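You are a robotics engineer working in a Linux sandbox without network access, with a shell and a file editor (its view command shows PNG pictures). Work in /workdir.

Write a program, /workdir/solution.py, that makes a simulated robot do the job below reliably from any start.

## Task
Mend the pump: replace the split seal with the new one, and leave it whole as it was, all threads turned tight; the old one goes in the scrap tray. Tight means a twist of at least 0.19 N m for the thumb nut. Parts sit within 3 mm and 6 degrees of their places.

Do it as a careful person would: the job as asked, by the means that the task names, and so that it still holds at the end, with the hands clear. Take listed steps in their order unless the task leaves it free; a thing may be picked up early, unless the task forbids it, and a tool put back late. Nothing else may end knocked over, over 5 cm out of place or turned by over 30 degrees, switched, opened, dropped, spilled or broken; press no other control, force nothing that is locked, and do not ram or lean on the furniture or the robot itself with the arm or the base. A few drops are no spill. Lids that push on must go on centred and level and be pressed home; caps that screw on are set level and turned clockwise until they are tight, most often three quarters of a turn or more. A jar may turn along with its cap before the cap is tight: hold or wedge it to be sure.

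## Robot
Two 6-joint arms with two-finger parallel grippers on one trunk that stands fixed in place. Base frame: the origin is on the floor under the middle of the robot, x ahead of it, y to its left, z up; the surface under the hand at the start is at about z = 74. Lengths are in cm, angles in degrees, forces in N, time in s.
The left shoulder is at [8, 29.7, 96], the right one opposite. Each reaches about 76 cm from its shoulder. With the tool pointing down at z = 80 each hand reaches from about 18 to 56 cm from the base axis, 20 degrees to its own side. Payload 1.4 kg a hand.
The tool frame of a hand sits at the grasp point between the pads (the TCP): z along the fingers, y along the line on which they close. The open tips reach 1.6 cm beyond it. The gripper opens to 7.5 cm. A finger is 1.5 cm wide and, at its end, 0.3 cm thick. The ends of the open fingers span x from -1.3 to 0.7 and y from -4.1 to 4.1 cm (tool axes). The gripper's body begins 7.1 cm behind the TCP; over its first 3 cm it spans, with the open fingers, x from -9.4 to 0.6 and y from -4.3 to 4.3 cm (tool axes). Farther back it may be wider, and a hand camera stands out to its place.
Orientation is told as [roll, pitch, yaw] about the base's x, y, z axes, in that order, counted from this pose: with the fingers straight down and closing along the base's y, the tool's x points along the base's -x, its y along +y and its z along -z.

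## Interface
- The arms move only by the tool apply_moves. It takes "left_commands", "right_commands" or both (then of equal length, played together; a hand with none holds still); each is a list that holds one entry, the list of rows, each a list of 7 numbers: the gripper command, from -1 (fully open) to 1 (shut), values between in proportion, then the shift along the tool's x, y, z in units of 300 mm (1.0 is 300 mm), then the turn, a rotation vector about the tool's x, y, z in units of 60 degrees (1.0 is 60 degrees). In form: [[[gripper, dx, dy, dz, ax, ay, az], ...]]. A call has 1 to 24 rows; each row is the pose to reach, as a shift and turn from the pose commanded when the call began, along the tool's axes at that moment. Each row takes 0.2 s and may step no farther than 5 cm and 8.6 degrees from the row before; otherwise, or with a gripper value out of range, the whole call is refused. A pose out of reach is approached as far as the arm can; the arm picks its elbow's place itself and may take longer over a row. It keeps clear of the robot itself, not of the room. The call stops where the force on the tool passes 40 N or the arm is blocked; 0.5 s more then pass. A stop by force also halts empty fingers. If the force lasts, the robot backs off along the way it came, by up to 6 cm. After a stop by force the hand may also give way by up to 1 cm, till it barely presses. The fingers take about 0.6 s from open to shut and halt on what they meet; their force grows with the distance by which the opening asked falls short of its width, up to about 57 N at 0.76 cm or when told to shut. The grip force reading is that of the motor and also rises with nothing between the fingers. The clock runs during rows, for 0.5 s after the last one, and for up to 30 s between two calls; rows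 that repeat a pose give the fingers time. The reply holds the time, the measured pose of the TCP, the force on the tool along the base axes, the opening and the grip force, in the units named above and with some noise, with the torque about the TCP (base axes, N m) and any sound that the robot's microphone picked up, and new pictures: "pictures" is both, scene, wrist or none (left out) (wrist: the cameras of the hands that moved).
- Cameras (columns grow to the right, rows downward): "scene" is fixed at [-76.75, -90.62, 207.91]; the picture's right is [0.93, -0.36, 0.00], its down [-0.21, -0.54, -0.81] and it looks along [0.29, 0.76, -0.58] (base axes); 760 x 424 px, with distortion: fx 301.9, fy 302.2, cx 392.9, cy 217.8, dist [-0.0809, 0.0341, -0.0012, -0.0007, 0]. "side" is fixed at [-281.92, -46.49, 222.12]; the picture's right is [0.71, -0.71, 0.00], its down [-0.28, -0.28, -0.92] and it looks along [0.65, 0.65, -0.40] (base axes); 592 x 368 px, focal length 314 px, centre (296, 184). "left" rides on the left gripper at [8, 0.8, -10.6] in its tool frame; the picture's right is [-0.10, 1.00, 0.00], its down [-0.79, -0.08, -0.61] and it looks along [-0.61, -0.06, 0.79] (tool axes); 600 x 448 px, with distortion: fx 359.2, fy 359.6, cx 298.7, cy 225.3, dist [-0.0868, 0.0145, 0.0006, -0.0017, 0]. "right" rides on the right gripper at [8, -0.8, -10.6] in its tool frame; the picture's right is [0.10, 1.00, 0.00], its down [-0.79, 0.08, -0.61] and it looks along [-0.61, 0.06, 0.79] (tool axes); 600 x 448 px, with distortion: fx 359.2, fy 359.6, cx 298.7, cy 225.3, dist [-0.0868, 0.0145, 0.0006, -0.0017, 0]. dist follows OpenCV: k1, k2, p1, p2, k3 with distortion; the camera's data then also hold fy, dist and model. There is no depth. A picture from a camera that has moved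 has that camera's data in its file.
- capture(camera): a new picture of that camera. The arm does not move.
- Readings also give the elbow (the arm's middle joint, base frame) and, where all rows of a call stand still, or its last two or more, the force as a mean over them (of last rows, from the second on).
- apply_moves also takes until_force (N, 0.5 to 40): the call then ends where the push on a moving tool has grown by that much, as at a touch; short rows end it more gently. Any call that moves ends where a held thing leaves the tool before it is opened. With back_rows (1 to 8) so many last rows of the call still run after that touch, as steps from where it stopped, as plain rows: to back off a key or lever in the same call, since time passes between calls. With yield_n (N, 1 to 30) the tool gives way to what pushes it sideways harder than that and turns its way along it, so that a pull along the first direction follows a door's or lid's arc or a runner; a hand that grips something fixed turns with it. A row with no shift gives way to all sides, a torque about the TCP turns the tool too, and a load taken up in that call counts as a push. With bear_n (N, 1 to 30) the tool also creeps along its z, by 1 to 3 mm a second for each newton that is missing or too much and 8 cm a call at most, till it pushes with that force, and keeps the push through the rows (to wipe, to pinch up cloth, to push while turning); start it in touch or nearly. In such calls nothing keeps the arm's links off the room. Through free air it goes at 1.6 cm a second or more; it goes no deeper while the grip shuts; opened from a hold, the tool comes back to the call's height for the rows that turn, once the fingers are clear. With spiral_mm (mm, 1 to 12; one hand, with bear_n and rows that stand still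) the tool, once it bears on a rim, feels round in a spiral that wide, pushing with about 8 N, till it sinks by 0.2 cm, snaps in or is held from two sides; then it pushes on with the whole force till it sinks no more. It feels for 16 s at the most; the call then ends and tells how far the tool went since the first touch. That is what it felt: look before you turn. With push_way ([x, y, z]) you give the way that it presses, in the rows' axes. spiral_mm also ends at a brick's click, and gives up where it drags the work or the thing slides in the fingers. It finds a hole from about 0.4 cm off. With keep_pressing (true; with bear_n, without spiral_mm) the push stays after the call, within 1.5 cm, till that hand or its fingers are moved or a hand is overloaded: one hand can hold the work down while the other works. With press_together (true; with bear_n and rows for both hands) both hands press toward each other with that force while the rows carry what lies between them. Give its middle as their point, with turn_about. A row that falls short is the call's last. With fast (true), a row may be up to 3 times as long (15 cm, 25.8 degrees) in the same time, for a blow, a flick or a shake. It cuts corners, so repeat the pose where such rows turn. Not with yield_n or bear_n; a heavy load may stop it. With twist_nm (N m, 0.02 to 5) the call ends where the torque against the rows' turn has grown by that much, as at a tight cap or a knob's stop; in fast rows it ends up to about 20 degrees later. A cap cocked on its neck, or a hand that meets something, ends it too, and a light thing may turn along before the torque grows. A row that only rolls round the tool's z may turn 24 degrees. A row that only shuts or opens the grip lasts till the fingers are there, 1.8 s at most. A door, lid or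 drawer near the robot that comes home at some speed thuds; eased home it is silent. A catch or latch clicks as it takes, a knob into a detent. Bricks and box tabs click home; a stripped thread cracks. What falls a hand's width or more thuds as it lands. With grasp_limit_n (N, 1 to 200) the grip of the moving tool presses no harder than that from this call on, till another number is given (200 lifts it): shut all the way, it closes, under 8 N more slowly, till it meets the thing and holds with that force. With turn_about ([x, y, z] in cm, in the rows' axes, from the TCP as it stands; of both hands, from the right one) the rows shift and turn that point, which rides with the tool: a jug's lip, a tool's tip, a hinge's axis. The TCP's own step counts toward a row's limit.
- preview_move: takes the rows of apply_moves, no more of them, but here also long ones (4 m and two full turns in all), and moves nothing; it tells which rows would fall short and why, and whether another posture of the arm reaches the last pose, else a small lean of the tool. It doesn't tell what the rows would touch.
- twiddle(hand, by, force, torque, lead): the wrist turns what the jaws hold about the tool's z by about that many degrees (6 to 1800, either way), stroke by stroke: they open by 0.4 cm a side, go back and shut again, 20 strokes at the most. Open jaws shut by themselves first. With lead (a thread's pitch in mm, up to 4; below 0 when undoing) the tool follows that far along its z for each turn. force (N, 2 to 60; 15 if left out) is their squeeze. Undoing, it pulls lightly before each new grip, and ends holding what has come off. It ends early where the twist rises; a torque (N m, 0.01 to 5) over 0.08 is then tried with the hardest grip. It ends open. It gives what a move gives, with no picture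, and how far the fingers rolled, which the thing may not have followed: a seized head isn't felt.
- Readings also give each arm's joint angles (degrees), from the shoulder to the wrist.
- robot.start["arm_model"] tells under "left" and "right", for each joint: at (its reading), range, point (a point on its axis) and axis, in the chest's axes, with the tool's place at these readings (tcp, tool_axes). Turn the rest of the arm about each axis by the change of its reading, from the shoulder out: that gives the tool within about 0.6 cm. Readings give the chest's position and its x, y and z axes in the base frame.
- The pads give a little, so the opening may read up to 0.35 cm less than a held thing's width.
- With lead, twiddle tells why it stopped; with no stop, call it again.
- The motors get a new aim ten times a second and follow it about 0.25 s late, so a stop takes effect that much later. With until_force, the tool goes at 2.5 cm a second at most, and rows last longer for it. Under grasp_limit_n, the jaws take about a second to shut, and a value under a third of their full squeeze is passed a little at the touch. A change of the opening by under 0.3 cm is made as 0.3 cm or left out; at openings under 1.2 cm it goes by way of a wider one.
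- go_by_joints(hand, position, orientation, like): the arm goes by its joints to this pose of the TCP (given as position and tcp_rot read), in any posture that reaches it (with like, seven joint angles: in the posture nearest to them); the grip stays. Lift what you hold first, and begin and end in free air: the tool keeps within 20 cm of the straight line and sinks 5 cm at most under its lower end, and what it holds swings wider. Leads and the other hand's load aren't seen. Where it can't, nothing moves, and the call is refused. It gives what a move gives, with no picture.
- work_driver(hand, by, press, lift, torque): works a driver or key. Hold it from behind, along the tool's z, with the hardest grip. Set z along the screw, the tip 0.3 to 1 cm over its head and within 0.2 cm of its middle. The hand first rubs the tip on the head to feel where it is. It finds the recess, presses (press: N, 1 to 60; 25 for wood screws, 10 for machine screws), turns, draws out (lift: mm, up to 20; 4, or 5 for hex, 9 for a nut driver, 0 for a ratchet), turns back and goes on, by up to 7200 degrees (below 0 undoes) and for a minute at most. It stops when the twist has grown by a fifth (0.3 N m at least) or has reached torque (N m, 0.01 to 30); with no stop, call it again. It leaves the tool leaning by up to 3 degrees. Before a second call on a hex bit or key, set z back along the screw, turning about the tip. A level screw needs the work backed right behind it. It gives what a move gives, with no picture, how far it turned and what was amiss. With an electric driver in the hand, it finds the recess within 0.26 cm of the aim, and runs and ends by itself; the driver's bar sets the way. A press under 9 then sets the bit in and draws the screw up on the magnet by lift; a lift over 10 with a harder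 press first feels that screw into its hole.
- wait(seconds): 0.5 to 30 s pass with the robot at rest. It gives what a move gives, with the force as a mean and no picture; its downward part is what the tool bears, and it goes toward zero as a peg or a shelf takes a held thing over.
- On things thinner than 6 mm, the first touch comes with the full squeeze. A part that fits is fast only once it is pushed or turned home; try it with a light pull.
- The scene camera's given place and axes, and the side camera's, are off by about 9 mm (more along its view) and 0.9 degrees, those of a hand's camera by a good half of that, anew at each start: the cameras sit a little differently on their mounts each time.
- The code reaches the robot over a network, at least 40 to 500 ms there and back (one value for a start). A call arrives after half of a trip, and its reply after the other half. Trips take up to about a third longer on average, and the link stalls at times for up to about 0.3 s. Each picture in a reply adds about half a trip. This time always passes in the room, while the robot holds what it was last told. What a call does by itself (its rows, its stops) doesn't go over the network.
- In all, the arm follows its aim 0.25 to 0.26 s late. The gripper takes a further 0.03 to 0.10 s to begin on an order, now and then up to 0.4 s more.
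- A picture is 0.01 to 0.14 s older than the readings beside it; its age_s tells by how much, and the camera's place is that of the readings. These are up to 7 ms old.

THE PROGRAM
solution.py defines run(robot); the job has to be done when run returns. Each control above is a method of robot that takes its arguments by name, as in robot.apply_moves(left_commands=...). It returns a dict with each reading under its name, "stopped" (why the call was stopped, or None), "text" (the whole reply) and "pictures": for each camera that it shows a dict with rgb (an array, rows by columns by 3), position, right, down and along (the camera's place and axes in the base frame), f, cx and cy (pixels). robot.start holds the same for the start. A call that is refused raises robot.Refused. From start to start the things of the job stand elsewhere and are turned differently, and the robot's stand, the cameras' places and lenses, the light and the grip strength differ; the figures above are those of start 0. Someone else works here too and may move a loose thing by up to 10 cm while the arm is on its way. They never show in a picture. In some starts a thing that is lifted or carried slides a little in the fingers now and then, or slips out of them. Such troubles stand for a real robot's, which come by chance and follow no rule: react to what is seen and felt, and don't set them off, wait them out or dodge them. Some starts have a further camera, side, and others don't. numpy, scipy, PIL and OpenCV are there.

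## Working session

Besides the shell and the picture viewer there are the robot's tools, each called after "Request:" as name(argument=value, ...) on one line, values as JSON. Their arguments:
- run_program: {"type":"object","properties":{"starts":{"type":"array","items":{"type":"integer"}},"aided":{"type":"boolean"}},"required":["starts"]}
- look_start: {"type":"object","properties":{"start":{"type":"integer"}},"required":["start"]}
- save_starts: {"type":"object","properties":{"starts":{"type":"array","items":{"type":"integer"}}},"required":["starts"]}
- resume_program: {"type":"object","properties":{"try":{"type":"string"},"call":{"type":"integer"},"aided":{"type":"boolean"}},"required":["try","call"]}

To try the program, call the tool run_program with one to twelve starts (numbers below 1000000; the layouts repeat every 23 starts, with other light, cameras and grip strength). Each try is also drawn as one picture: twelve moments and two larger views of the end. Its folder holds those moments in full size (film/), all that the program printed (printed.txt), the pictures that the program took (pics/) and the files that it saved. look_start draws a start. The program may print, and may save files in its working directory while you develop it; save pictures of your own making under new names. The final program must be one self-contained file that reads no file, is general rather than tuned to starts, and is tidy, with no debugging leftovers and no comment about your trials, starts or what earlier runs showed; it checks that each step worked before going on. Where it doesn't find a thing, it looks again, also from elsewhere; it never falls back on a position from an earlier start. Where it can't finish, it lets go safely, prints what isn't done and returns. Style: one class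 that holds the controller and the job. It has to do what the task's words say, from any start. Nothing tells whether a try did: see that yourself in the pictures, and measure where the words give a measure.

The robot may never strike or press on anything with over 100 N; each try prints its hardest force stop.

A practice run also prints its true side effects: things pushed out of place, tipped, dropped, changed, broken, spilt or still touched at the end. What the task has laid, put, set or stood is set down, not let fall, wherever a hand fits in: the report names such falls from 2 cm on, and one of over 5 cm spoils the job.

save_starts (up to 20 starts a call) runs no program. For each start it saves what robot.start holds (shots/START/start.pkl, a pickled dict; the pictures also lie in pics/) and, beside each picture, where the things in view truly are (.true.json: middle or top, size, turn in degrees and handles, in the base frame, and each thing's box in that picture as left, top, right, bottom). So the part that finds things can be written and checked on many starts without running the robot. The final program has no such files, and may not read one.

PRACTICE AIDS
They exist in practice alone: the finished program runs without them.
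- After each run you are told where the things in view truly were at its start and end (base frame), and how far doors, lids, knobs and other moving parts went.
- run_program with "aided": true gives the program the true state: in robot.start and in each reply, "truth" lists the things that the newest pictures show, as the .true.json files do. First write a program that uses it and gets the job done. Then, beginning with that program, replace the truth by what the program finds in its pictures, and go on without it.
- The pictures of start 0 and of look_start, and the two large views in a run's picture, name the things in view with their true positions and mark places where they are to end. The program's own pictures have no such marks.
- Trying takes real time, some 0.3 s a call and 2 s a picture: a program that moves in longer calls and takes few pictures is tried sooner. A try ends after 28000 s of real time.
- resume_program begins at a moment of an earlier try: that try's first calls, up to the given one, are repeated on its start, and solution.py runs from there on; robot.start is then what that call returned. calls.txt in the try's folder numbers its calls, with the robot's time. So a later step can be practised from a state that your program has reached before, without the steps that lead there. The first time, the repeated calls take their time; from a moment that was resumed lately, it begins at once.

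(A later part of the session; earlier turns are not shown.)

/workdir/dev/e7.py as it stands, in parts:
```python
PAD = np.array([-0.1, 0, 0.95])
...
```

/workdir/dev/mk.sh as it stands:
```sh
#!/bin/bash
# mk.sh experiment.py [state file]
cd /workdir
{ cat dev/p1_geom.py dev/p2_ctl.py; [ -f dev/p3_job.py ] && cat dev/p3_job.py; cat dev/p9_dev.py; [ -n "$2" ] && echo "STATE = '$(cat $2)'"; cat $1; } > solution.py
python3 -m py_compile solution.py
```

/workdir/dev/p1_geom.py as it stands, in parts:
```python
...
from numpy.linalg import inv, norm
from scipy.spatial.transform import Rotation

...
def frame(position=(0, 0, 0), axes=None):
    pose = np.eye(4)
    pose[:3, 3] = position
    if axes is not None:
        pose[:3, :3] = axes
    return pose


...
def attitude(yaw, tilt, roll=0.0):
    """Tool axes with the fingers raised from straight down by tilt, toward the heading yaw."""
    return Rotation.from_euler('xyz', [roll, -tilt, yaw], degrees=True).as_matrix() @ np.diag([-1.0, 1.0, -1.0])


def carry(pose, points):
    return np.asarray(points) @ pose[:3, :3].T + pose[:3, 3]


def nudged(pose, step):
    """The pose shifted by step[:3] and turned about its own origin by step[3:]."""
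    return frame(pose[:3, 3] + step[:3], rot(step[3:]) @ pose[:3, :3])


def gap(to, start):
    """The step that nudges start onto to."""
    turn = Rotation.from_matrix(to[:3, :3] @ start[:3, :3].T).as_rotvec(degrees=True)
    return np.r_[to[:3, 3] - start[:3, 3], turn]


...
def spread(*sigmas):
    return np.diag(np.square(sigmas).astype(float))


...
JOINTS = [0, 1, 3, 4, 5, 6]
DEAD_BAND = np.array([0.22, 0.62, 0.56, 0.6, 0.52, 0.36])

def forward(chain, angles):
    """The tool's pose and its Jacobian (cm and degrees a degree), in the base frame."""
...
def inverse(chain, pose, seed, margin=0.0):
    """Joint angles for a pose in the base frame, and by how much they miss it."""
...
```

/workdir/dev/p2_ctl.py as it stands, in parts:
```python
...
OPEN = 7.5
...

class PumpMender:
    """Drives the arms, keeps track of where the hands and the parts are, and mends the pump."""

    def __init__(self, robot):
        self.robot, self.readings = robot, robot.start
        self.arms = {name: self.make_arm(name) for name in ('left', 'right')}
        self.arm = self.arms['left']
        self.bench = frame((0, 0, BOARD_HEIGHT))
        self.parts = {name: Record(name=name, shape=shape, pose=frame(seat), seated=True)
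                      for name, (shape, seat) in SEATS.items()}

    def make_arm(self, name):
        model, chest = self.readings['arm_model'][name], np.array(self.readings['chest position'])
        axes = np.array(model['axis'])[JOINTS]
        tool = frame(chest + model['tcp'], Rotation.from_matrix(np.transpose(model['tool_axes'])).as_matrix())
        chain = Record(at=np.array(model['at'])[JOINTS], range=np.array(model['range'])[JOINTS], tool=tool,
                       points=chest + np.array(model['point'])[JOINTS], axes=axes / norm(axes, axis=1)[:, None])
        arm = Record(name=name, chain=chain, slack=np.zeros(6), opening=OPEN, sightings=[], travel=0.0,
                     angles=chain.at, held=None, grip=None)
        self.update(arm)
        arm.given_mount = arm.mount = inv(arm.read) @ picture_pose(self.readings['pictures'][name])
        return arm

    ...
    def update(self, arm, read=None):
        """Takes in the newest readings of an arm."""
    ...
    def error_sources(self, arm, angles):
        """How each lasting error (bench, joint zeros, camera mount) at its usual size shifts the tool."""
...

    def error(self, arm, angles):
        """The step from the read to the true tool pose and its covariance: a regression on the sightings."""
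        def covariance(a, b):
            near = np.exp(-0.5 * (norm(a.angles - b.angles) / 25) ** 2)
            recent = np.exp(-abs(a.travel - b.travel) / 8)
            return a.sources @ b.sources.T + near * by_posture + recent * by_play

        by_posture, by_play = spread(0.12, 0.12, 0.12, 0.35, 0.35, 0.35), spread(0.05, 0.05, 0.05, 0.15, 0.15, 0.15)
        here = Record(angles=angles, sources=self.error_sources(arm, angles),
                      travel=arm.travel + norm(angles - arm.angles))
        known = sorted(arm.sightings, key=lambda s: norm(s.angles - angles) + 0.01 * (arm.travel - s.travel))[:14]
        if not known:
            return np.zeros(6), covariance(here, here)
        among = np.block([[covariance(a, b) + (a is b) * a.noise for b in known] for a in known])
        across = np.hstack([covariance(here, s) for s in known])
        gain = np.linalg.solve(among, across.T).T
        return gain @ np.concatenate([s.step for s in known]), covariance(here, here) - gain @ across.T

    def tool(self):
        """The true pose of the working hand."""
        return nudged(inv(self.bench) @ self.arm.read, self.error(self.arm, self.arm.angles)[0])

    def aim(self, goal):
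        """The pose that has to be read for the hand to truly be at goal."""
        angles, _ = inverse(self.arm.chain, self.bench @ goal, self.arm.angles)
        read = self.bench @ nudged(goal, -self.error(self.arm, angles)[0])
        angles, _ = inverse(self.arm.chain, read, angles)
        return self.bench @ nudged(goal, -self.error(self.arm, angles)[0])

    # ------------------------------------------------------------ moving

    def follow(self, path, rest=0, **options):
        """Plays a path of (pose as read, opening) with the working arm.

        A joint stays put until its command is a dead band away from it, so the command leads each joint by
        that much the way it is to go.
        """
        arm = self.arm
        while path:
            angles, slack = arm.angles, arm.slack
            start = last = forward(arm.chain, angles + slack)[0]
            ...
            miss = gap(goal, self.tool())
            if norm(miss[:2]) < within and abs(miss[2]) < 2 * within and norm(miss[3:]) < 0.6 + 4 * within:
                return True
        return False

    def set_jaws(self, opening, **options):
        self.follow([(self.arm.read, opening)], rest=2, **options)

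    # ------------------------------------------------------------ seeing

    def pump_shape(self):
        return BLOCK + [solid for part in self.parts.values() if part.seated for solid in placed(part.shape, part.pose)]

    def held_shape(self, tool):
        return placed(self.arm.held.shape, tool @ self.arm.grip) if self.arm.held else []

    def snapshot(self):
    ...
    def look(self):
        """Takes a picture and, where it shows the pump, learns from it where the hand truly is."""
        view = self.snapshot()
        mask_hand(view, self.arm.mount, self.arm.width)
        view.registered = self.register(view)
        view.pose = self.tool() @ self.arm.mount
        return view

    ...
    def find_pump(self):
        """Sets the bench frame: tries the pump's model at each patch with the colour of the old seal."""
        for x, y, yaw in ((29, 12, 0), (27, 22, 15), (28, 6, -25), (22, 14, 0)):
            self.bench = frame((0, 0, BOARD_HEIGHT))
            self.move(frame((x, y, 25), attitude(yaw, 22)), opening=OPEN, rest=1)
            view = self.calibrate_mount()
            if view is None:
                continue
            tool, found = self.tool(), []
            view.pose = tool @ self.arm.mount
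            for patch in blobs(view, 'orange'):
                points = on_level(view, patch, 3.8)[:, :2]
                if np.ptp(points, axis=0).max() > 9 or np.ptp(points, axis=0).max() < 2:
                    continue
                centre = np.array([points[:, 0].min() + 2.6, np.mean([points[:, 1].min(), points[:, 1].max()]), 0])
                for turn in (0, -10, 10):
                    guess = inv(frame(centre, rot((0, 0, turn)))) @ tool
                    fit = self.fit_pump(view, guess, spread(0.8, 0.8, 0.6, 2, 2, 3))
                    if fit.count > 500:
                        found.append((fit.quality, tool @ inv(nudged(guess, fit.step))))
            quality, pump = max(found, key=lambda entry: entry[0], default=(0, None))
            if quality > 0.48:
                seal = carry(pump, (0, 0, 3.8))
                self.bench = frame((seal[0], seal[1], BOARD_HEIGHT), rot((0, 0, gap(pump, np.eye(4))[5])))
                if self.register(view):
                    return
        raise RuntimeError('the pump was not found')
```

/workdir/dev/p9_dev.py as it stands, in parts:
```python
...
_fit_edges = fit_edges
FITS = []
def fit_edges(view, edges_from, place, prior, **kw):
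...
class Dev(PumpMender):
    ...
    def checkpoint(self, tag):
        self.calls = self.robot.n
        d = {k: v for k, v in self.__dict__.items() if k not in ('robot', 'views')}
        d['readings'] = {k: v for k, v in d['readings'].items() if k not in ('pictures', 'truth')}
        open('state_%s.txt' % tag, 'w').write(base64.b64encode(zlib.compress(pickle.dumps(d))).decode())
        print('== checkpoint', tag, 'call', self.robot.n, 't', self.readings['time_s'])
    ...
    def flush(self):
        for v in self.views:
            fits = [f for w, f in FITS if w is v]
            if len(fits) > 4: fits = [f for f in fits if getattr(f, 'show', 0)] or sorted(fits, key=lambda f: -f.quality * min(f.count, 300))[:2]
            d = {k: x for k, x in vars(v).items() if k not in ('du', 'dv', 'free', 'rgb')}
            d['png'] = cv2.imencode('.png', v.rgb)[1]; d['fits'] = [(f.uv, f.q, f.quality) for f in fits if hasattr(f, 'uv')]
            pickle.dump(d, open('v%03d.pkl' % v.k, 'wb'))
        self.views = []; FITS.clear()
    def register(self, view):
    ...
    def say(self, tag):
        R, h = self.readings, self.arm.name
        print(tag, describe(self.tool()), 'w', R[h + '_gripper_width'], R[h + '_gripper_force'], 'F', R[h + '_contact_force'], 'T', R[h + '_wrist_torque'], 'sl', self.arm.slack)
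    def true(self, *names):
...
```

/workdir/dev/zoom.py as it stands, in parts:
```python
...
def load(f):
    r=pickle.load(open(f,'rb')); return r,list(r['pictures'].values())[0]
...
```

```bash
cd /workdir; d=$(ls -d runs/*|tail -1); cut -c1-170 $d/printed.txt; python3 - <<E
import pickle,numpy as np
np.set_printoptions(precision=3,suppress=True)
L=pickle.load(open('$d/log.pkl','rb'));S=np.array([l[0] for l in L]);T=np.array([l[1] for l in L])
for j in range(6):
    A=np.c_[S[:,j],np.ones(len(S))];x=np.linalg.lstsq(A,T[:,j],rcond=None)[0];print(j,x,(A@x-T[:,j]).std().round(3),S[:,j].std().round(2))
E
```

```text
(0, 0, 0) S [ 0.11 -0.01 -0.06  0.05  0.14  0.1 ] tau [ 0.59  0.29  0.38  0.19 -0.17  0.06] F [-1.0, -1.2, -0.6] dp [ 0.    0.05 -0.03]
(0, 0, 0) S [ 0.11 -0.   -0.04  0.03  0.14  0.1 ] tau [ 0.21  0.04  0.08  0.04 -0.   -0.02] F [-0.3, -0.4, -0.1] dp [ 0.    0.05 -0.02]
S [ 0.11 -0.   -0.04  0.02  0.18  0.2 ] tau [ 0.81 -0.18 -0.06  0.02 -0.15 -0.  ] F [-0.7, -1.7, 0.4] dp [ 0.    0.05 -0.02]
(0, 0, -15) S [0.07 3.05 1.87 3.13 0.28 0.21] tau [ 0.67 -3.8  -3.12 -0.8  -0.16  0.04] F [1.6, -2.0, 9.0] dp [-0.1   0.02 -0.22]
(0, 0, -15) S [0.07 5.87 4.04 5.8  0.37 0.37] tau [ 0.49 -7.73 -5.83 -1.18 -0.13  0.03] F [1.7, -1.6, 18.5] dp [-0.26  0.05 -0.48]
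Traceback (most recent call last):
  File "solution.py", line 662, in run
    print(F, end=' '); to(c0 + np.clip(J.T @ np.r_[F, 0, 0, 0] / K, -7, 7) * 0.5); print(F, end=' '); to(c0 + np.clip(J.T @ np.r_[F, 0, 0, 0] / K, -7, 7)); to(c0)
                                                                                                                                                            ~~^^^^
  File "solution.py", line 652, in to
    d.readings = r = d.robot.apply_moves(left_commands=[[[grip, *(s[:3] / 30).tolist(), *(s[3:] / 60).tolist()]] * 2], pictures='none')
                     ~~~~~~~~~~~~~~~~~~~^^^^^^^^^^^^^^^^^^^^^^^^^^^^^^^^^^^^^^^^^^^^^^^^^^^^^^^^^^^^^^^^^^^^^^^^^^^^^^^^^^^^^^^^^^^^^^^
  File "solution.py", line 594, in g
    s.n += 1; r = f(*a, **kw); s.truth = r.get('truth', s.truth)
                  ~^^^^^^^^^^
Refused: row 1 steps farther than a row can; nothing movedTraceback (most recent call last):
  File "<stdin>", line 3, in <module>
FileNotFoundError: [Errno 2] No such file or directory: 'runs/009_start0/log.pkl'
```

```bash
cd /workdir; cp dev/p2_ctl.py dev/p2_old.py; python3 - <<'E'
s=open('dev/p1_geom.py').read()
s=s.replace("DEAD_BAND = np.array([0.22, 0.62, 0.56, 0.6, 0.52, 0.36])",
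"DEAD_BAND = np.array([0.22, 0.65, 0.58, 0.63, 0.55, 0.37])\nSTIFFNESS = np.array([1.4, 1.4, 1.4, 0.175, 0.175, 0.175])  # N m a degree")
s=s.replace("from scipy.spatial.transform import Rotation","from scipy.linalg import block_diag\nfrom scipy.spatial.transform import Rotation")
open('dev/p1_geom.py','w').write(s)
s=open('dev/p2_ctl.py').read()
a=s.index("    def error(self, arm, angles):"); b=s.index("    # ------------------------------------------------------------ seeing")
new='''    def error(self, arm, angles):
        """The step from the read to the true tool pose and its covariance: a regression on the sightings."""
        known = sorted(arm.sightings, key=lambda s: norm(s.angles - angles) + 0.01 * (arm.travel - s.travel))[:14]
        postures = np.array([angles, *(s.angles for s in known)])
        travels = np.array([arm.travel + norm(angles - arm.angles), *(s.travel for s in known)])
        sources = np.vstack([self.error_sources(arm, angles), *(s.sources for s in known)])
        near = np.exp(-0.5 * (norm(postures[:, None] - postures, axis=2) / 25) ** 2)
        recent = np.exp(-np.abs(travels[:, None] - travels) / 8)
        cov = (sources @ sources.T + np.kron(near, spread(0.12, 0.12, 0.12, 0.35, 0.35, 0.35))
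               + np.kron(recent, spread(0.05, 0.05, 0.05, 0.15, 0.15, 0.15)))
        if not known:
            return np.zeros(6), cov
        gain = np.linalg.solve(cov[6:, 6:] + block_diag(*(s.noise for s in known)), cov[6:, :6]).T
        return gain @ np.concatenate([s.step for s in known]), cov[:6, :6] - gain @ cov[6:, :6]

    def tool(self):
        """The true pose of the working hand."""
        return nudged(inv(self.bench) @ self.arm.read, self.error(self.arm, self.arm.angles)[0])

    def aim(self, goal, seed):
        """The joint angles that have to be read for the hand to truly be at goal."""
        angles, _ = inverse(self.arm.chain, self.bench @ goal, seed, 1.5)
        return inverse(self.arm.chain, self.bench @ nudged(goal, -self.error(self.arm, angles)[0]), angles, 1.5)[0]

    def reaches(self, goal, arm=None):
        arm = arm or self.arm
        read = self.bench @ nudged(goal, -self.error(arm, arm.angles)[0])
        angles, miss = inverse(arm.chain, read, ELBOW_UP, 5)
        return miss < 0.02 and angles[2] > 25

    # ------------------------------------------------------------ moving

    def follow(self, path, touching=False, **options):
        """Plays a path of waypoints with the working arm.

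        A joint stays put until its command is a dead band away from it, so the command leads each joint by
        that much the way it is to go. The joints are springs, so a push is made by leading them further.
        """
        arm, longest = self.arm, (14, 25) if options.get('fast') else (4.8, 8.4)
        target = arm.angles + arm.load
        slack, run, rows = np.clip(arm.command - target, -DEAD_BAND, DEAD_BAND), np.zeros(6), []
        last = start = forward(arm.chain, arm.command)[0]
        for point in path:
            tool, jacobian = forward(arm.chain, point.angles)
            twist = np.cross(tool[:3, :3] @ PAD, point.push) / 100 + (0, 0, point.twist)
            arm.load = jacobian.T @ np.r_[np.degrees(point.push) / 100, twist] / STIFFNESS
            change, target = point.angles + arm.load - target, point.angles + arm.load
            run = np.where(np.abs(change) > 0.02, np.where(run * change > 0, run, 0) + change, run)
            slack = np.clip(slack + 8 * change, -DEAD_BAND, DEAD_BAND)
            arm.command = np.clip(target + slack, *arm.chain.range.T)
            arm.opening = arm.opening if point.opening is None else point.opening
            step = gap(forward(arm.chain, arm.command)[0], last)
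            count = 1 + int(max(norm(step[:3]) / longest[0], norm(step[3:]) / longest[1]))
            for _ in range(count):
                last = nudged(last, step / count)
                rows.append((last, arm.opening))
        before = arm.angles
        for first in range(0, len(rows), 24):
            shifts = [(gap(inv(start) @ pose, np.eye(4)), opening) for pose, opening in rows[first:first + 24]]
            commands = [[1 - 2 * opening / OPEN, *(shift / (30, 30, 30, 60, 60, 60)).round(6).tolist()]
                        for shift, opening in shifts]
            self.readings = self.robot.apply_moves(**{f'{arm.name}_commands': [commands]}, pictures='none', **options)
            self.update(arm)
            start = rows[first:first + 24][-1][0]
            if self.readings['stopped']:
                arm.command, arm.load, arm.doubt = arm.angles, np.zeros(6), np.ones(6)
                return False
        arm.doubt = arm.doubt + 3e-4 * norm(arm.angles - before)
        if not touching:
            self.learn_sag(run)
        return True

    def learn_sag(self, run):
        """In free air a joint that has just run far lies a dead band behind its command; the rest is sag."""
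        arm = self.arm
        slack, sliding = arm.command - arm.angles, np.abs(run) > 1
        gain = sliding * arm.doubt / (arm.doubt + 0.04)
        slack = slack - gain * (slack - np.sign(run) * DEAD_BAND)
        arm.command = arm.angles + np.clip(slack, -DEAD_BAND - 0.4, DEAD_BAND + 0.4)
        arm.doubt = (1 - gain) * arm.doubt

    def route(self, goals, pace=3.0, start=None, **how):
        """Waypoints through the goals in straight lines, by pace cm a row."""
        path, angles = [], self.arm.angles if start is None else start
        for goal in goals:
            last, end = forward(self.arm.chain, angles)[0], self.aim(goal, angles)
            step = gap(forward(self.arm.chain, end)[0], last)
            count = 1 + int(max(norm(step[:3]) / pace, norm(step[3:]) / min(7, 5 * pace)))
            for k in range(1, count + 1):
                angles, _ = inverse(self.arm.chain, nudged(last, step * k / count), angles, 1.5)
                path.append(waypoint(angles, **how))
        return path

    def move(self, *goals, pace=3.0, touching=False, **how):
        return self.follow(self.route(goals, pace, **how), touching)

    def shifted(self, shift, turn=0.0, point=PAD):
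        """Joint angles that shift a point of the tool a little and turn it about the vertical.

        Only the shoulder and the wrist are used: their friction spoils the level position the least.
        """
        tool, jacobian = forward(self.arm.chain, self.arm.angles)
        flow = jacobian[:3] + np.radians(np.cross(jacobian[3:].T, tool[:3, :3] @ point)).T
        used, change = [1, 3, 4, 5], np.zeros(6)
        change[used] = np.linalg.solve(np.vstack([flow, jacobian[5]])[:, used], np.r_[self.bench[:3, :3] @ shift, turn])
        return self.arm.angles + change

    def set_jaws(self, opening, force=None):
        limit = {} if force is None else {'grasp_limit_n': force}
        self.follow([waypoint(self.arm.angles, opening)] * 2, touching=True, **limit)

'''
s=s[:a]+new+s[b:]
s=s.replace("arm = Record(name=name, chain=chain, slack=np.zeros(6), opening=OPEN, sightings=[], travel=0.0,\n                     angles=chain.at, held=None, grip=None)\n        self.update(arm)\n",
"arm = Record(name=name, chain=chain, load=np.zeros(6), doubt=np.full(6, 0.2), opening=OPEN, sightings=[],\n                     travel=0.0, angles=chain.at, held=None, grip=None)\n        self.update(arm)\n        arm.command = arm.angles\n")
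s=s.replace("opening=OPEN, rest=1)","opening=OPEN)")
s=s.replace('''

class PumpMender:''','''PAD = np.array([-0.1, 0, 0.95])  # the middle of the pads' ends, in the tool frame
ELBOW_UP = np.array([0, 30, 90, 50, 90, 0.0])


def waypoint(angles, opening=None, push=(0, 0, 0), twist=0.0):
    """Joint angles, the jaws' opening, and a force through the pads (N) and a twist about the vertical (N m)."""
    return Record(angles=angles, opening=opening, push=np.array(push, float), twist=twist)


def grasp_at(point, yaw, tilt):
    return frame(point, attitude(yaw, tilt)) @ frame(-PAD)


class PumpMender:''')
open('dev/p2_ctl.py','w').write(s)
s=open('dev/p9_dev.py').read()
s=s.replace("'sl', self.arm.slack)","'sl', self.arm.command - self.arm.angles, 't', R['time_s'])")
open('dev/p9_dev.py','w').write(s)
E
cat > dev/p3_job.py <<'E'

    # ------------------------------------------------------------ nuts

    def swing(self, centre):
        """The headings between which the hand can turn about an upright axis."""
        ends = []
        for side in (-10, 10):
            yaw = -20
            while abs(yaw + 20) < 100 and self.reaches(grasp_at(centre + (0, 0, 1.5), yaw + side, 20)):
                yaw += side
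            ends.append(yaw)
        return ends

    def arc(self, centre, start, end, pace, **how):
        """Waypoints that turn the hand about an upright axis, by pace degrees a row."""
        path, angles = [], ELBOW_UP
        for yaw in np.linspace(start, end, 1 + int(np.ceil(abs(end - start) / pace)))[1:]:
            angles = self.aim(grasp_at(centre, yaw, 20), angles)
            path.append(waypoint(angles, **how))
        return path

    def stroke(self, centre, start, end, regrip, force, pace=20, **how):
        """Turns the nut at centre; with regrip the open jaws first go back from the end of the last stroke."""
        path = [waypoint(self.arm.angles)]
        if regrip:
            path += [waypoint(self.arm.angles, 3.8), *self.arc(centre, end, start, 23)]
            path.append(path[-1])
        path += [waypoint(path[-1].angles, 1.8), *self.arc(centre, start, end, pace, **how)]
        self.follow(path, touching=True, fast=True, grasp_limit_n=force)
E
cat > dev/e8.py <<'E'
def nuts(d): return [(t['centre'], t['yaw']) for t in d.robot.truth if 'nut' in t['name']]
def run(robot):
    d = Dev(robot); d.VERBOSE = False
    try:
        d.find_pump(); print(d.bench[:3, 3], gap(d.bench, np.eye(4))[5])
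        g = grasp_at((-7, 0, 18), 0, 20); d.move(g, opening=3.8); d.look(); print('miss', gap(g, d.tool()))
        for name, park in (('left nut', (-10, 13)), ('right nut', (-10, 19))):
            nut = d.parts[name]; N = carry(nut.pose, (0, 0, 1.1))
            lo, hi = d.swing(N); print(name, lo, hi)
            for yaw in (hi, (lo + hi) / 2, lo):
                g = grasp_at(N + (0, 0, 3), yaw, 20); d.move(g, opening=3.8); d.look(); print('miss', gap(g, d.tool()), d.arm.command - d.arm.angles)
            g = grasp_at(N, lo, 20); d.move(g, pace=1); d.look(); print('miss', gap(g, d.tool()), d.arm.command - d.arm.angles)
            d.checkpoint(name[0] + 'nut'); total = 0
            for k in range(20):
                C = N + (0, 0, min(0.75, total / 360 * .125))
                d.stroke(C, lo, hi, k > 0, 25, push=(0, 0, 3)); total += hi - lo
                miss = carry(d.tool(), PAD) - C; R = d.readings
                if k % 3 == 0 or miss[2] > .5: d.look()
                print(total, 'miss', miss, 'w', R['left_gripper_width'], R['left_gripper_force'], 'F', R['left_contact_force'], R['left_wrist_torque'][2], 't', R['time_s'], nuts(d) if k % 3 == 0 else '')
                if miss[2] > .5: break
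            nut.seated = False
            d.move(grasp_at(C + (0, 0, 3.5), hi, 20), pace=1.5); d.look(); print(nuts(d))
            d.move(grasp_at(C + (0, 0, 3.5), 0, 20)); d.look()
            d.checkpoint(name[0] + 'off')
            d.move(grasp_at((*park, 17), 0, 20), grasp_at((*park, 3), 0, 20), pace=4); d.look()
            d.move(grasp_at((*park, 0.8), 0, 20), pace=1, touching=True); d.say('down'); d.look(); print(nuts(d))
            d.set_jaws(4.5); d.move(grasp_at((*park, 6), 0, 20)); d.look(); print(nuts(d))
            d.move(grasp_at((*park, 17), 0, 20), pace=4)
        d.checkpoint('parked')
    finally:
        d.flush()
E
dev/mk.sh dev/e8.py
```

```text
(no output)
```

Request:
run_program(starts=[0], aided=true)

```text
start 0: the program ran to its end; ended at 193 s after 77 calls; force stops 0; side effects: none; picture: runs/010_start0/film.png
truly, at the start (base frame, cm): new seal middle [52.9, 2.8, 75.3], turned 132.0 degrees; pump cylinder middle [49.0, 16.0, 82.2], turned -90.0 degrees; pump piston middle [49.0, 16.0, 85.0], turned -90.0 degrees; stroke spacer middle [49.0, 16.0, 82.2], turned -90.0 degrees; guide bush middle [49.0, 16.0, 86.0], turned -90.0 degrees; pump yoke middle [49.0, 16.0, 86.9], turned -90.0 degrees; thumb nut middle [49.0, 20.5, 88.2], turned -90.0 degrees; split seal middle [49.0, 16.0, 78.5], turned -90.0 degrees; scrap tray top [58.0, -10.5, 75.2], turned -90.0 degrees; orange cloth middle [44.4, -32.3, 76.5], its own corners [[53.0, -29.8, 74.5], [51.2, -36.8, 74.5], [47.8, -36.5, 75.0], [38.3, -24.0, 74.5]], 26% lying open; cloth tray middle [46.0, -32.5, 75.2], turned -90.0 degrees; scrap tray middle [58.0, -10.5, 76.2], turned -90.0 degrees; valve block middle [49.0, 16.0, 81.8], turned -90.0 degrees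; service board middle [49.0, 16.0, 74.4], turned -90.0 degrees
truly, at the end (base frame, cm): new seal middle [52.9, 2.8, 75.3], turned 132.0 degrees; pump cylinder middle [49.0, 16.0, 82.2], turned -90.0 degrees; pump piston middle [49.0, 16.0, 85.0], turned -90.0 degrees; stroke spacer middle [49.0, 16.0, 82.2], turned -90.0 degrees; guide bush middle [49.0, 16.0, 86.0], turned -90.0 degrees; pump yoke middle [49.0, 16.0, 86.9], turned -91.0 degrees; thumb nut middle [39.1, 28.9, 75.6], turned -141.0 degrees; thumb nut middle [38.6, 34.8, 75.6], turned -158.0 degrees; split seal middle [49.0, 16.0, 78.5], turned -90.0 degrees; scrap tray top [58.0, -10.5, 75.2], turned -90.0 degrees; orange cloth middle [44.4, -32.3, 76.5], its own corners [[53.0, -29.8, 74.5], [51.2, -36.8, 74.5], [47.8, -36.5, 75.0], [38.3, -24.0, 74.5]], 26% lying open; cloth tray middle [46.0, -32.5, 75.2], turned -90.0 degrees; valve block middle [49.0, 16.0, 81.8], turned -90.0 degrees; service board middle [49.0, 16.0, 74.4], turned -90.0 degrees; scrap tray middle [58.0, -10.5, 76.2], turned -90.0 degrees; pump leaflet middle [76.4, 16.3, 87.3], turned -90.0 degrees
truly, parts that move: pink mailer front wall turns from 90 (shut) to 0 (open) degrees: 0 at the start, 0 to 0 on the way, 0 at the end
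s [ 0.13 -0.1   0.13] w 2.6 22.6 F [-7.9, 1.6, -4.9] -0.09 t 72.4 
2000 miss [ 0.14 -0.09  0.1 ] w 2.46 21.9 F [-7.1, 3.4, -4.9] -0.09 t 78.6 [([49.0, 20.5, 88.9], 100.0), ([49.0, 11.5, 88.2], -90.0)]
2200 miss [ 0.48 -0.08  0.91] w 2.6 22.1 F [-0.2, -0.1, -0.3] -0.06 t 85.0 
[([48.9, 20.6, 92.2], -61.0)]
== checkpoint loff call 32 t 89.5
down [-10.29  13.08   1.9 ] yaw -0.0 tilt 20.2 roll 0.0 w 2.6 22.3 F [-1.1, -0.6, 5.6] T [-0.07, 0.08, -0.04] sl [-0.08  1.12  0.75 -1.06  0.47 -0.21] t 93.6
[([39.1, 28.9, 75.6], -141.0)]
[([39.1, 28.9, 75.6], -141.0), ([49.0, 11.5, 88.2], -90.0)]
right nut -120 70
miss [-0.4  -0.17 -0.44  0.28  0.09 -0.12] [ 0.41  1.12 -1.04  1.    0.12  0.56]
miss [ 0.25 -0.08  0.42 -0.93 -0.72 -0.06] [-0.32 -0.81  0.64 -0.87 -0.61 -0.47]
miss [-0.51  0.06 -0.6  -0.27  1.45  0.3 ] [-0.38  1.13 -0.97  1.1   0.31 -0.63]
miss [ 0.54 -0.14  0.18 -0.17 -0.99  0.02] [-0.28 -0.03 -0.46 -0.64 -0.33  0.06]
== checkpoint rnut call 48 t 109.0
190 miss [ 0.08 -0.08  0.03] w 2.46 21.5 F [-8.8, 4.0, -4.0] -0.09 t 112.8 [([39.1, 28.9, 75.6], -141.0), ([49.0, 11.5, 88.3], 92.0)]
380 miss [0.22 0.14 0.46] w 2.44 21.2 F [-6.1, 4.6, -3.6] -0.05 t 119.0 
570 miss [0.33 0.12 0.4 ] w 2.44 20.7 F [2.9, -0.6, -0.4] -0.08 t 125.3 
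760 miss [0.22 0.13 0.06] w 2.44 22.6 F [-3.3, 3.0, -3.2] -0.08 t 131.3 [([39.1, 28.9, 75.6], -141.0), ([49.0, 11.5, 88.4], -88.0)]
950 miss [0.16 0.17 0.24] w 2.44 21.1 F [-8.1, 5.3, -5.0] -0.05 t 137.6 
1140 miss [0.22 0.28 0.43] w 2.44 20.8 F [-2.7, 2.5, -5.5] -0.06 t 143.6 
1330 miss [0.18 0.16 0.43] w 2.41 22.2 F [-8.3, 6.1, -5.8] -0.07 t 150.0 [([39.1, 28.9, 75.6], -141.0), ([49.0, 11.5, 88.6], 92.0)]
1520 miss [0.26 0.24 0.35] w 2.44 20.7 F [-8.8, 5.8, -4.8] -0.07 t 156.2 
1710 miss [0.22 0.19 0.46] w 2.44 21.7 F [-5.3, 4.3, -5.2] -0.08 t 162.5 
1900 miss [0.25 0.19 0.5 ] w 2.44 21.7 F [-5.8, 4.6, -3.0] -0.06 t 168.5 [([39.1, 28.9, 75.6], -141.0), ([49.0, 11.5, 88.8], -87.0)]
2090 miss [0.32 0.27 0.45] w 2.44 21.4 F [1.1, 0.7, 1.2] -0.08 t 174.7 
2280 miss [0.28 0.11 0.7 ] w 2.41 21.9 F [-6.2, 4.9, -1.9] -0.02 t 180.9 
[([39.1, 28.9, 75.6], -141.0), ([48.9, 11.2, 92.4], -88.0)]
== checkpoint roff call 69 t 185.2
down [-10.46  18.85   2.23] yaw 0.5 tilt 20.1 roll -0.6 w 2.41 21.9 F [-1.9, -0.8, 10.9] T [-0.12, 0.08, -0.05] sl [-0.04  1.91  0.65 -1.97  0.88 -0.05] t 189.7
[([39.1, 28.9, 75.6], -141.0), ([38.6, 34.8, 75.6], -158.0)]
[([39.1, 28.9, 75.6], -141.0), ([38.6, 34.8, 75.6], -158.0)]
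== checkpoint parked call 77 t 193.2
```

```bash
cd /workdir; d=$(ls -d runs/*|tail -1); echo $d; cut -c1-200 $d/printed.txt | head -50
```

```text
runs/010_start0
[49.71 14.62 74.8 ] -0.6181870903248317
miss [-0.33  0.87 -0.6   0.52  0.05 -0.29]
left nut -120 80
miss [-0.52  0.24 -0.39  0.65 -0.2  -0.04] [-0.03  0.84 -0.53  0.59  0.19  0.65]
miss [ 0.21 -0.12  0.43  0.3  -1.25 -0.03] [-0.21 -0.91  0.71  0.21 -0.44 -0.43]
miss [-0.32 -0.1  -0.49  0.28  0.53 -0.61] [-0.11  1.27 -1.17  0.81  0.54 -0.67]
miss [ 0.27 -0.12  0.11  0.09 -0.97  0.17] [ 0.22  0.49  0.28 -0.75  0.64 -0.1 ]
== checkpoint lnut call 12 t 18.9
200 miss [-0.01 -0.34 -0.15] w 2.46 21.2 F [-7.5, 2.8, -5.8] -0.1 t 22.8 [([49.0, 20.5, 88.3], 100.0), ([49.0, 11.5, 88.2], -90.0)]
400 miss [ 0.12 -0.15  0.17] w 2.6 22.4 F [-7.6, 2.8, -2.8] -0.09 t 29.0 
600 miss [ 0.11 -0.16  0.07] w 2.46 20.9 F [-8.5, 2.7, -2.8] -0.07 t 35.4 
800 miss [ 0.15 -0.13  0.13] w 2.6 21.9 F [-8.1, 3.8, -3.3] -0.08 t 41.5 [([49.0, 20.5, 88.5], -17.0), ([49.0, 11.5, 88.2], -90.0)]
1000 miss [ 0.16 -0.09  0.24] w 2.52 21.8 F [-3.7, 1.1, -4.7] -0.06 t 48.3 
1200 miss [ 0.1  -0.07  0.07] w 2.58 21.1 F [-7.7, 2.7, -4.4] -0.06 t 54.3 
1400 miss [ 0.1  -0.22  0.15] w 2.58 21.5 F [-7.4, 2.7, -5.0] -0.05 t 60.1 [([49.0, 20.5, 88.7], -133.0), ([49.0, 11.5, 88.2], -90.0)]
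1600 miss [ 0.12 -0.24  0.14] w 2.46 20.7 F [-4.1, 1.5, -3.8] -0.1 t 66.3 
1800 miss [ 0.13 -0.1   0.13] w 2.6 22.6 F [-7.9, 1.6, -4.9] -0.09 t 72.4 
2000 miss [ 0.14 -0.09  0.1 ] w 2.46 21.9 F [-7.1, 3.4, -4.9] -0.09 t 78.6 [([49.0, 20.5, 88.9], 100.0), ([49.0, 11.5, 88.2], -90.0)]
2200 miss [ 0.48 -0.08  0.91] w 2.6 22.1 F [-0.2, -0.1, -0.3] -0.06 t 85.0 
[([48.9, 20.6, 92.2], -61.0)]
== checkpoint loff call 32 t 89.5
down [-10.29  13.08   1.9 ] yaw -0.0 tilt 20.2 roll 0.0 w 2.6 22.3 F [-1.1, -0.6, 5.6] T [-0.07, 0.08, -0.04] sl [-0.08  1.12  0.75 -1.06  0.47 -0.21] t 93.6
[([39.1, 28.9, 75.6], -141.0)]
[([39.1, 28.9, 75.6], -141.0), ([49.0, 11.5, 88.2], -90.0)]
right nut -120 70
miss [-0.4  -0.17 -0.44  0.28  0.09 -0.12] [ 0.41  1.12 -1.04  1.    0.12  0.56]
miss [ 0.25 -0.08  0.42 -0.93 -0.72 -0.06] [-0.32 -0.81  0.64 -0.87 -0.61 -0.47]
miss [-0.51  0.06 -0.6  -0.27  1.45  0.3 ] [-0.38  1.13 -0.97  1.1   0.31 -0.63]
miss [ 0.54 -0.14  0.18 -0.17 -0.99  0.02] [-0.28 -0.03 -0.46 -0.64 -0.33  0.06]
== checkpoint rnut call 48 t 109.0
190 miss [ 0.08 -0.08  0.03] w 2.46 21.5 F [-8.8, 4.0, -4.0] -0.09 t 112.8 [([39.1, 28.9, 75.6], -141.0), ([49.0, 11.5, 88.3], 92.0)]
380 miss [0.22 0.14 0.46] w 2.44 21.2 F [-6.1, 4.6, -3.6] -0.05 t 119.0 
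570 miss [0.33 0.12 0.4 ] w 2.44 20.7 F [2.9, -0.6, -0.4] -0.08 t 125.3 
760 miss [0.22 0.13 0.06] w 2.44 22.6 F [-3.3, 3.0, -3.2] -0.08 t 131.3 [([39.1, 28.9, 75.6], -141.0), ([49.0, 11.5, 88.4], -88.0)]
950 miss [0.16 0.17 0.24] w 2.44 21.1 F [-8.1, 5.3, -5.0] -0.05 t 137.6 
1140 miss [0.22 0.28 0.43] w 2.44 20.8 F [-2.7, 2.5, -5.5] -0.06 t 143.6 
1330 miss [0.18 0.16 0.43] w 2.41 22.2 F [-8.3, 6.1, -5.8] -0.07 t 150.0 [([39.1, 28.9, 75.6], -141.0), ([49.0, 11.5, 88.6], 92.0)]
1520 miss [0.26 0.24 0.35] w 2.44 20.7 F [-8.8, 5.8, -4.8] -0.07 t 156.2 
1710 miss [0.22 0.19 0.46] w 2.44 21.7 F [-5.3, 4.3, -5.2] -0.08 t 162.5 
1900 miss [0.25 0.19 0.5 ] w 2.44 21.7 F [-5.8, 4.6, -3.0] -0.06 t 168.5 [([39.1, 28.9, 75.6], -141.0), ([49.0, 11.5, 88.8], -87.0)]
2090 miss [0.32 0.27 0.45] w 2.44 21.4 F [1.1, 0.7, 1.2] -0.08 t 174.7 
2280 miss [0.28 0.11 0.7 ] w 2.41 21.9 F [-6.2, 4.9, -1.9] -0.02 t 180.9 
[([39.1, 28.9, 75.6], -141.0), ([48.9, 11.2, 92.4], -88.0)]
== checkpoint roff call 69 t 185.2
down [-10.46  18.85   2.23] yaw 0.5 tilt 20.1 roll -0.6 w 2.41 21.9 F [-1.9, -0.8, 10.9] T [-0.12, 0.08, -0.05] sl [-0.04  1.91  0.65 -1.97  0.88 -0.05] t 189.7
[([39.1, 28.9, 75.6], -141.0), ([38.6, 34.8, 75.6], -158.0)]
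[([39.1, 28.9, 75.6], -141.0), ([38.6, 34.8, 75.6], -158.0)]
== checkpoint parked call 77 t 193.2
```

```bash
cd /workdir; python3 - <<'E'
s=open('dev/p9_dev.py').read()
s=s.replace("""            s.n += 1; r = f(*a, **kw); s.truth = r.get('truth', s.truth)
""","""            s.n += 1; r = f(*a, **kw); s.truth = r.get('truth', s.truth)
            LOG.append((k, kw, {x: v for x, v in r.items() if x not in ('pictures', 'truth', 'text')}))
""").replace("FITS = []","FITS = []; LOG = []")
s=s.replace("        self.views = []; FITS.clear()","        self.views = []; FITS.clear(); pickle.dump(({x: v for x, v in self.robot.start.items() if x != 'pictures'}, LOG), open('log.pkl', 'wb'))")
open('dev/p9_dev.py','w').write(s)
E
cat > dev/e9.py <<'E'
def run(robot):
    d = Dev(robot); d.VERBOSE = False; rs = np.random.RandomState(int(abs(robot.start['left_position'][0]) * 100)); n = 0
    try:
        while n < 11:
            P = np.array([rs.uniform(30, 50), rs.uniform(0, 35), rs.uniform(19, 23)]); yaw, tilt = rs.uniform(-90, 60) * (n % 2), rs.uniform(15, 40)
            if not d.reaches(grasp_at(P + (2, -2, 2), yaw, tilt)): continue
            n += 1
            d.move(grasp_at(P, yaw, tilt), pace=4.5)
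            for k in range(4):
                g = grasp_at(P + rs.uniform(-2, 2, 3), yaw + rs.uniform(-8, 8), tilt + rs.uniform(-4, 4)); d.move(g, pace=(1, 3)[k % 2])
            o = []
            for k in range(2):
                s = rs.uniform(-.3, .3, 3) * (1, 1, 0) - (0, 0, .4); p = carry(d.tool(), PAD)
                d.follow([waypoint(d.shifted(s))]); o.append(carry(d.tool(), PAD) - p - s)
            print(P.round(), 'miss', *o)
    finally:
        d.flush()
E
dev/mk.sh dev/e9.py
```

```text
(no output)
```

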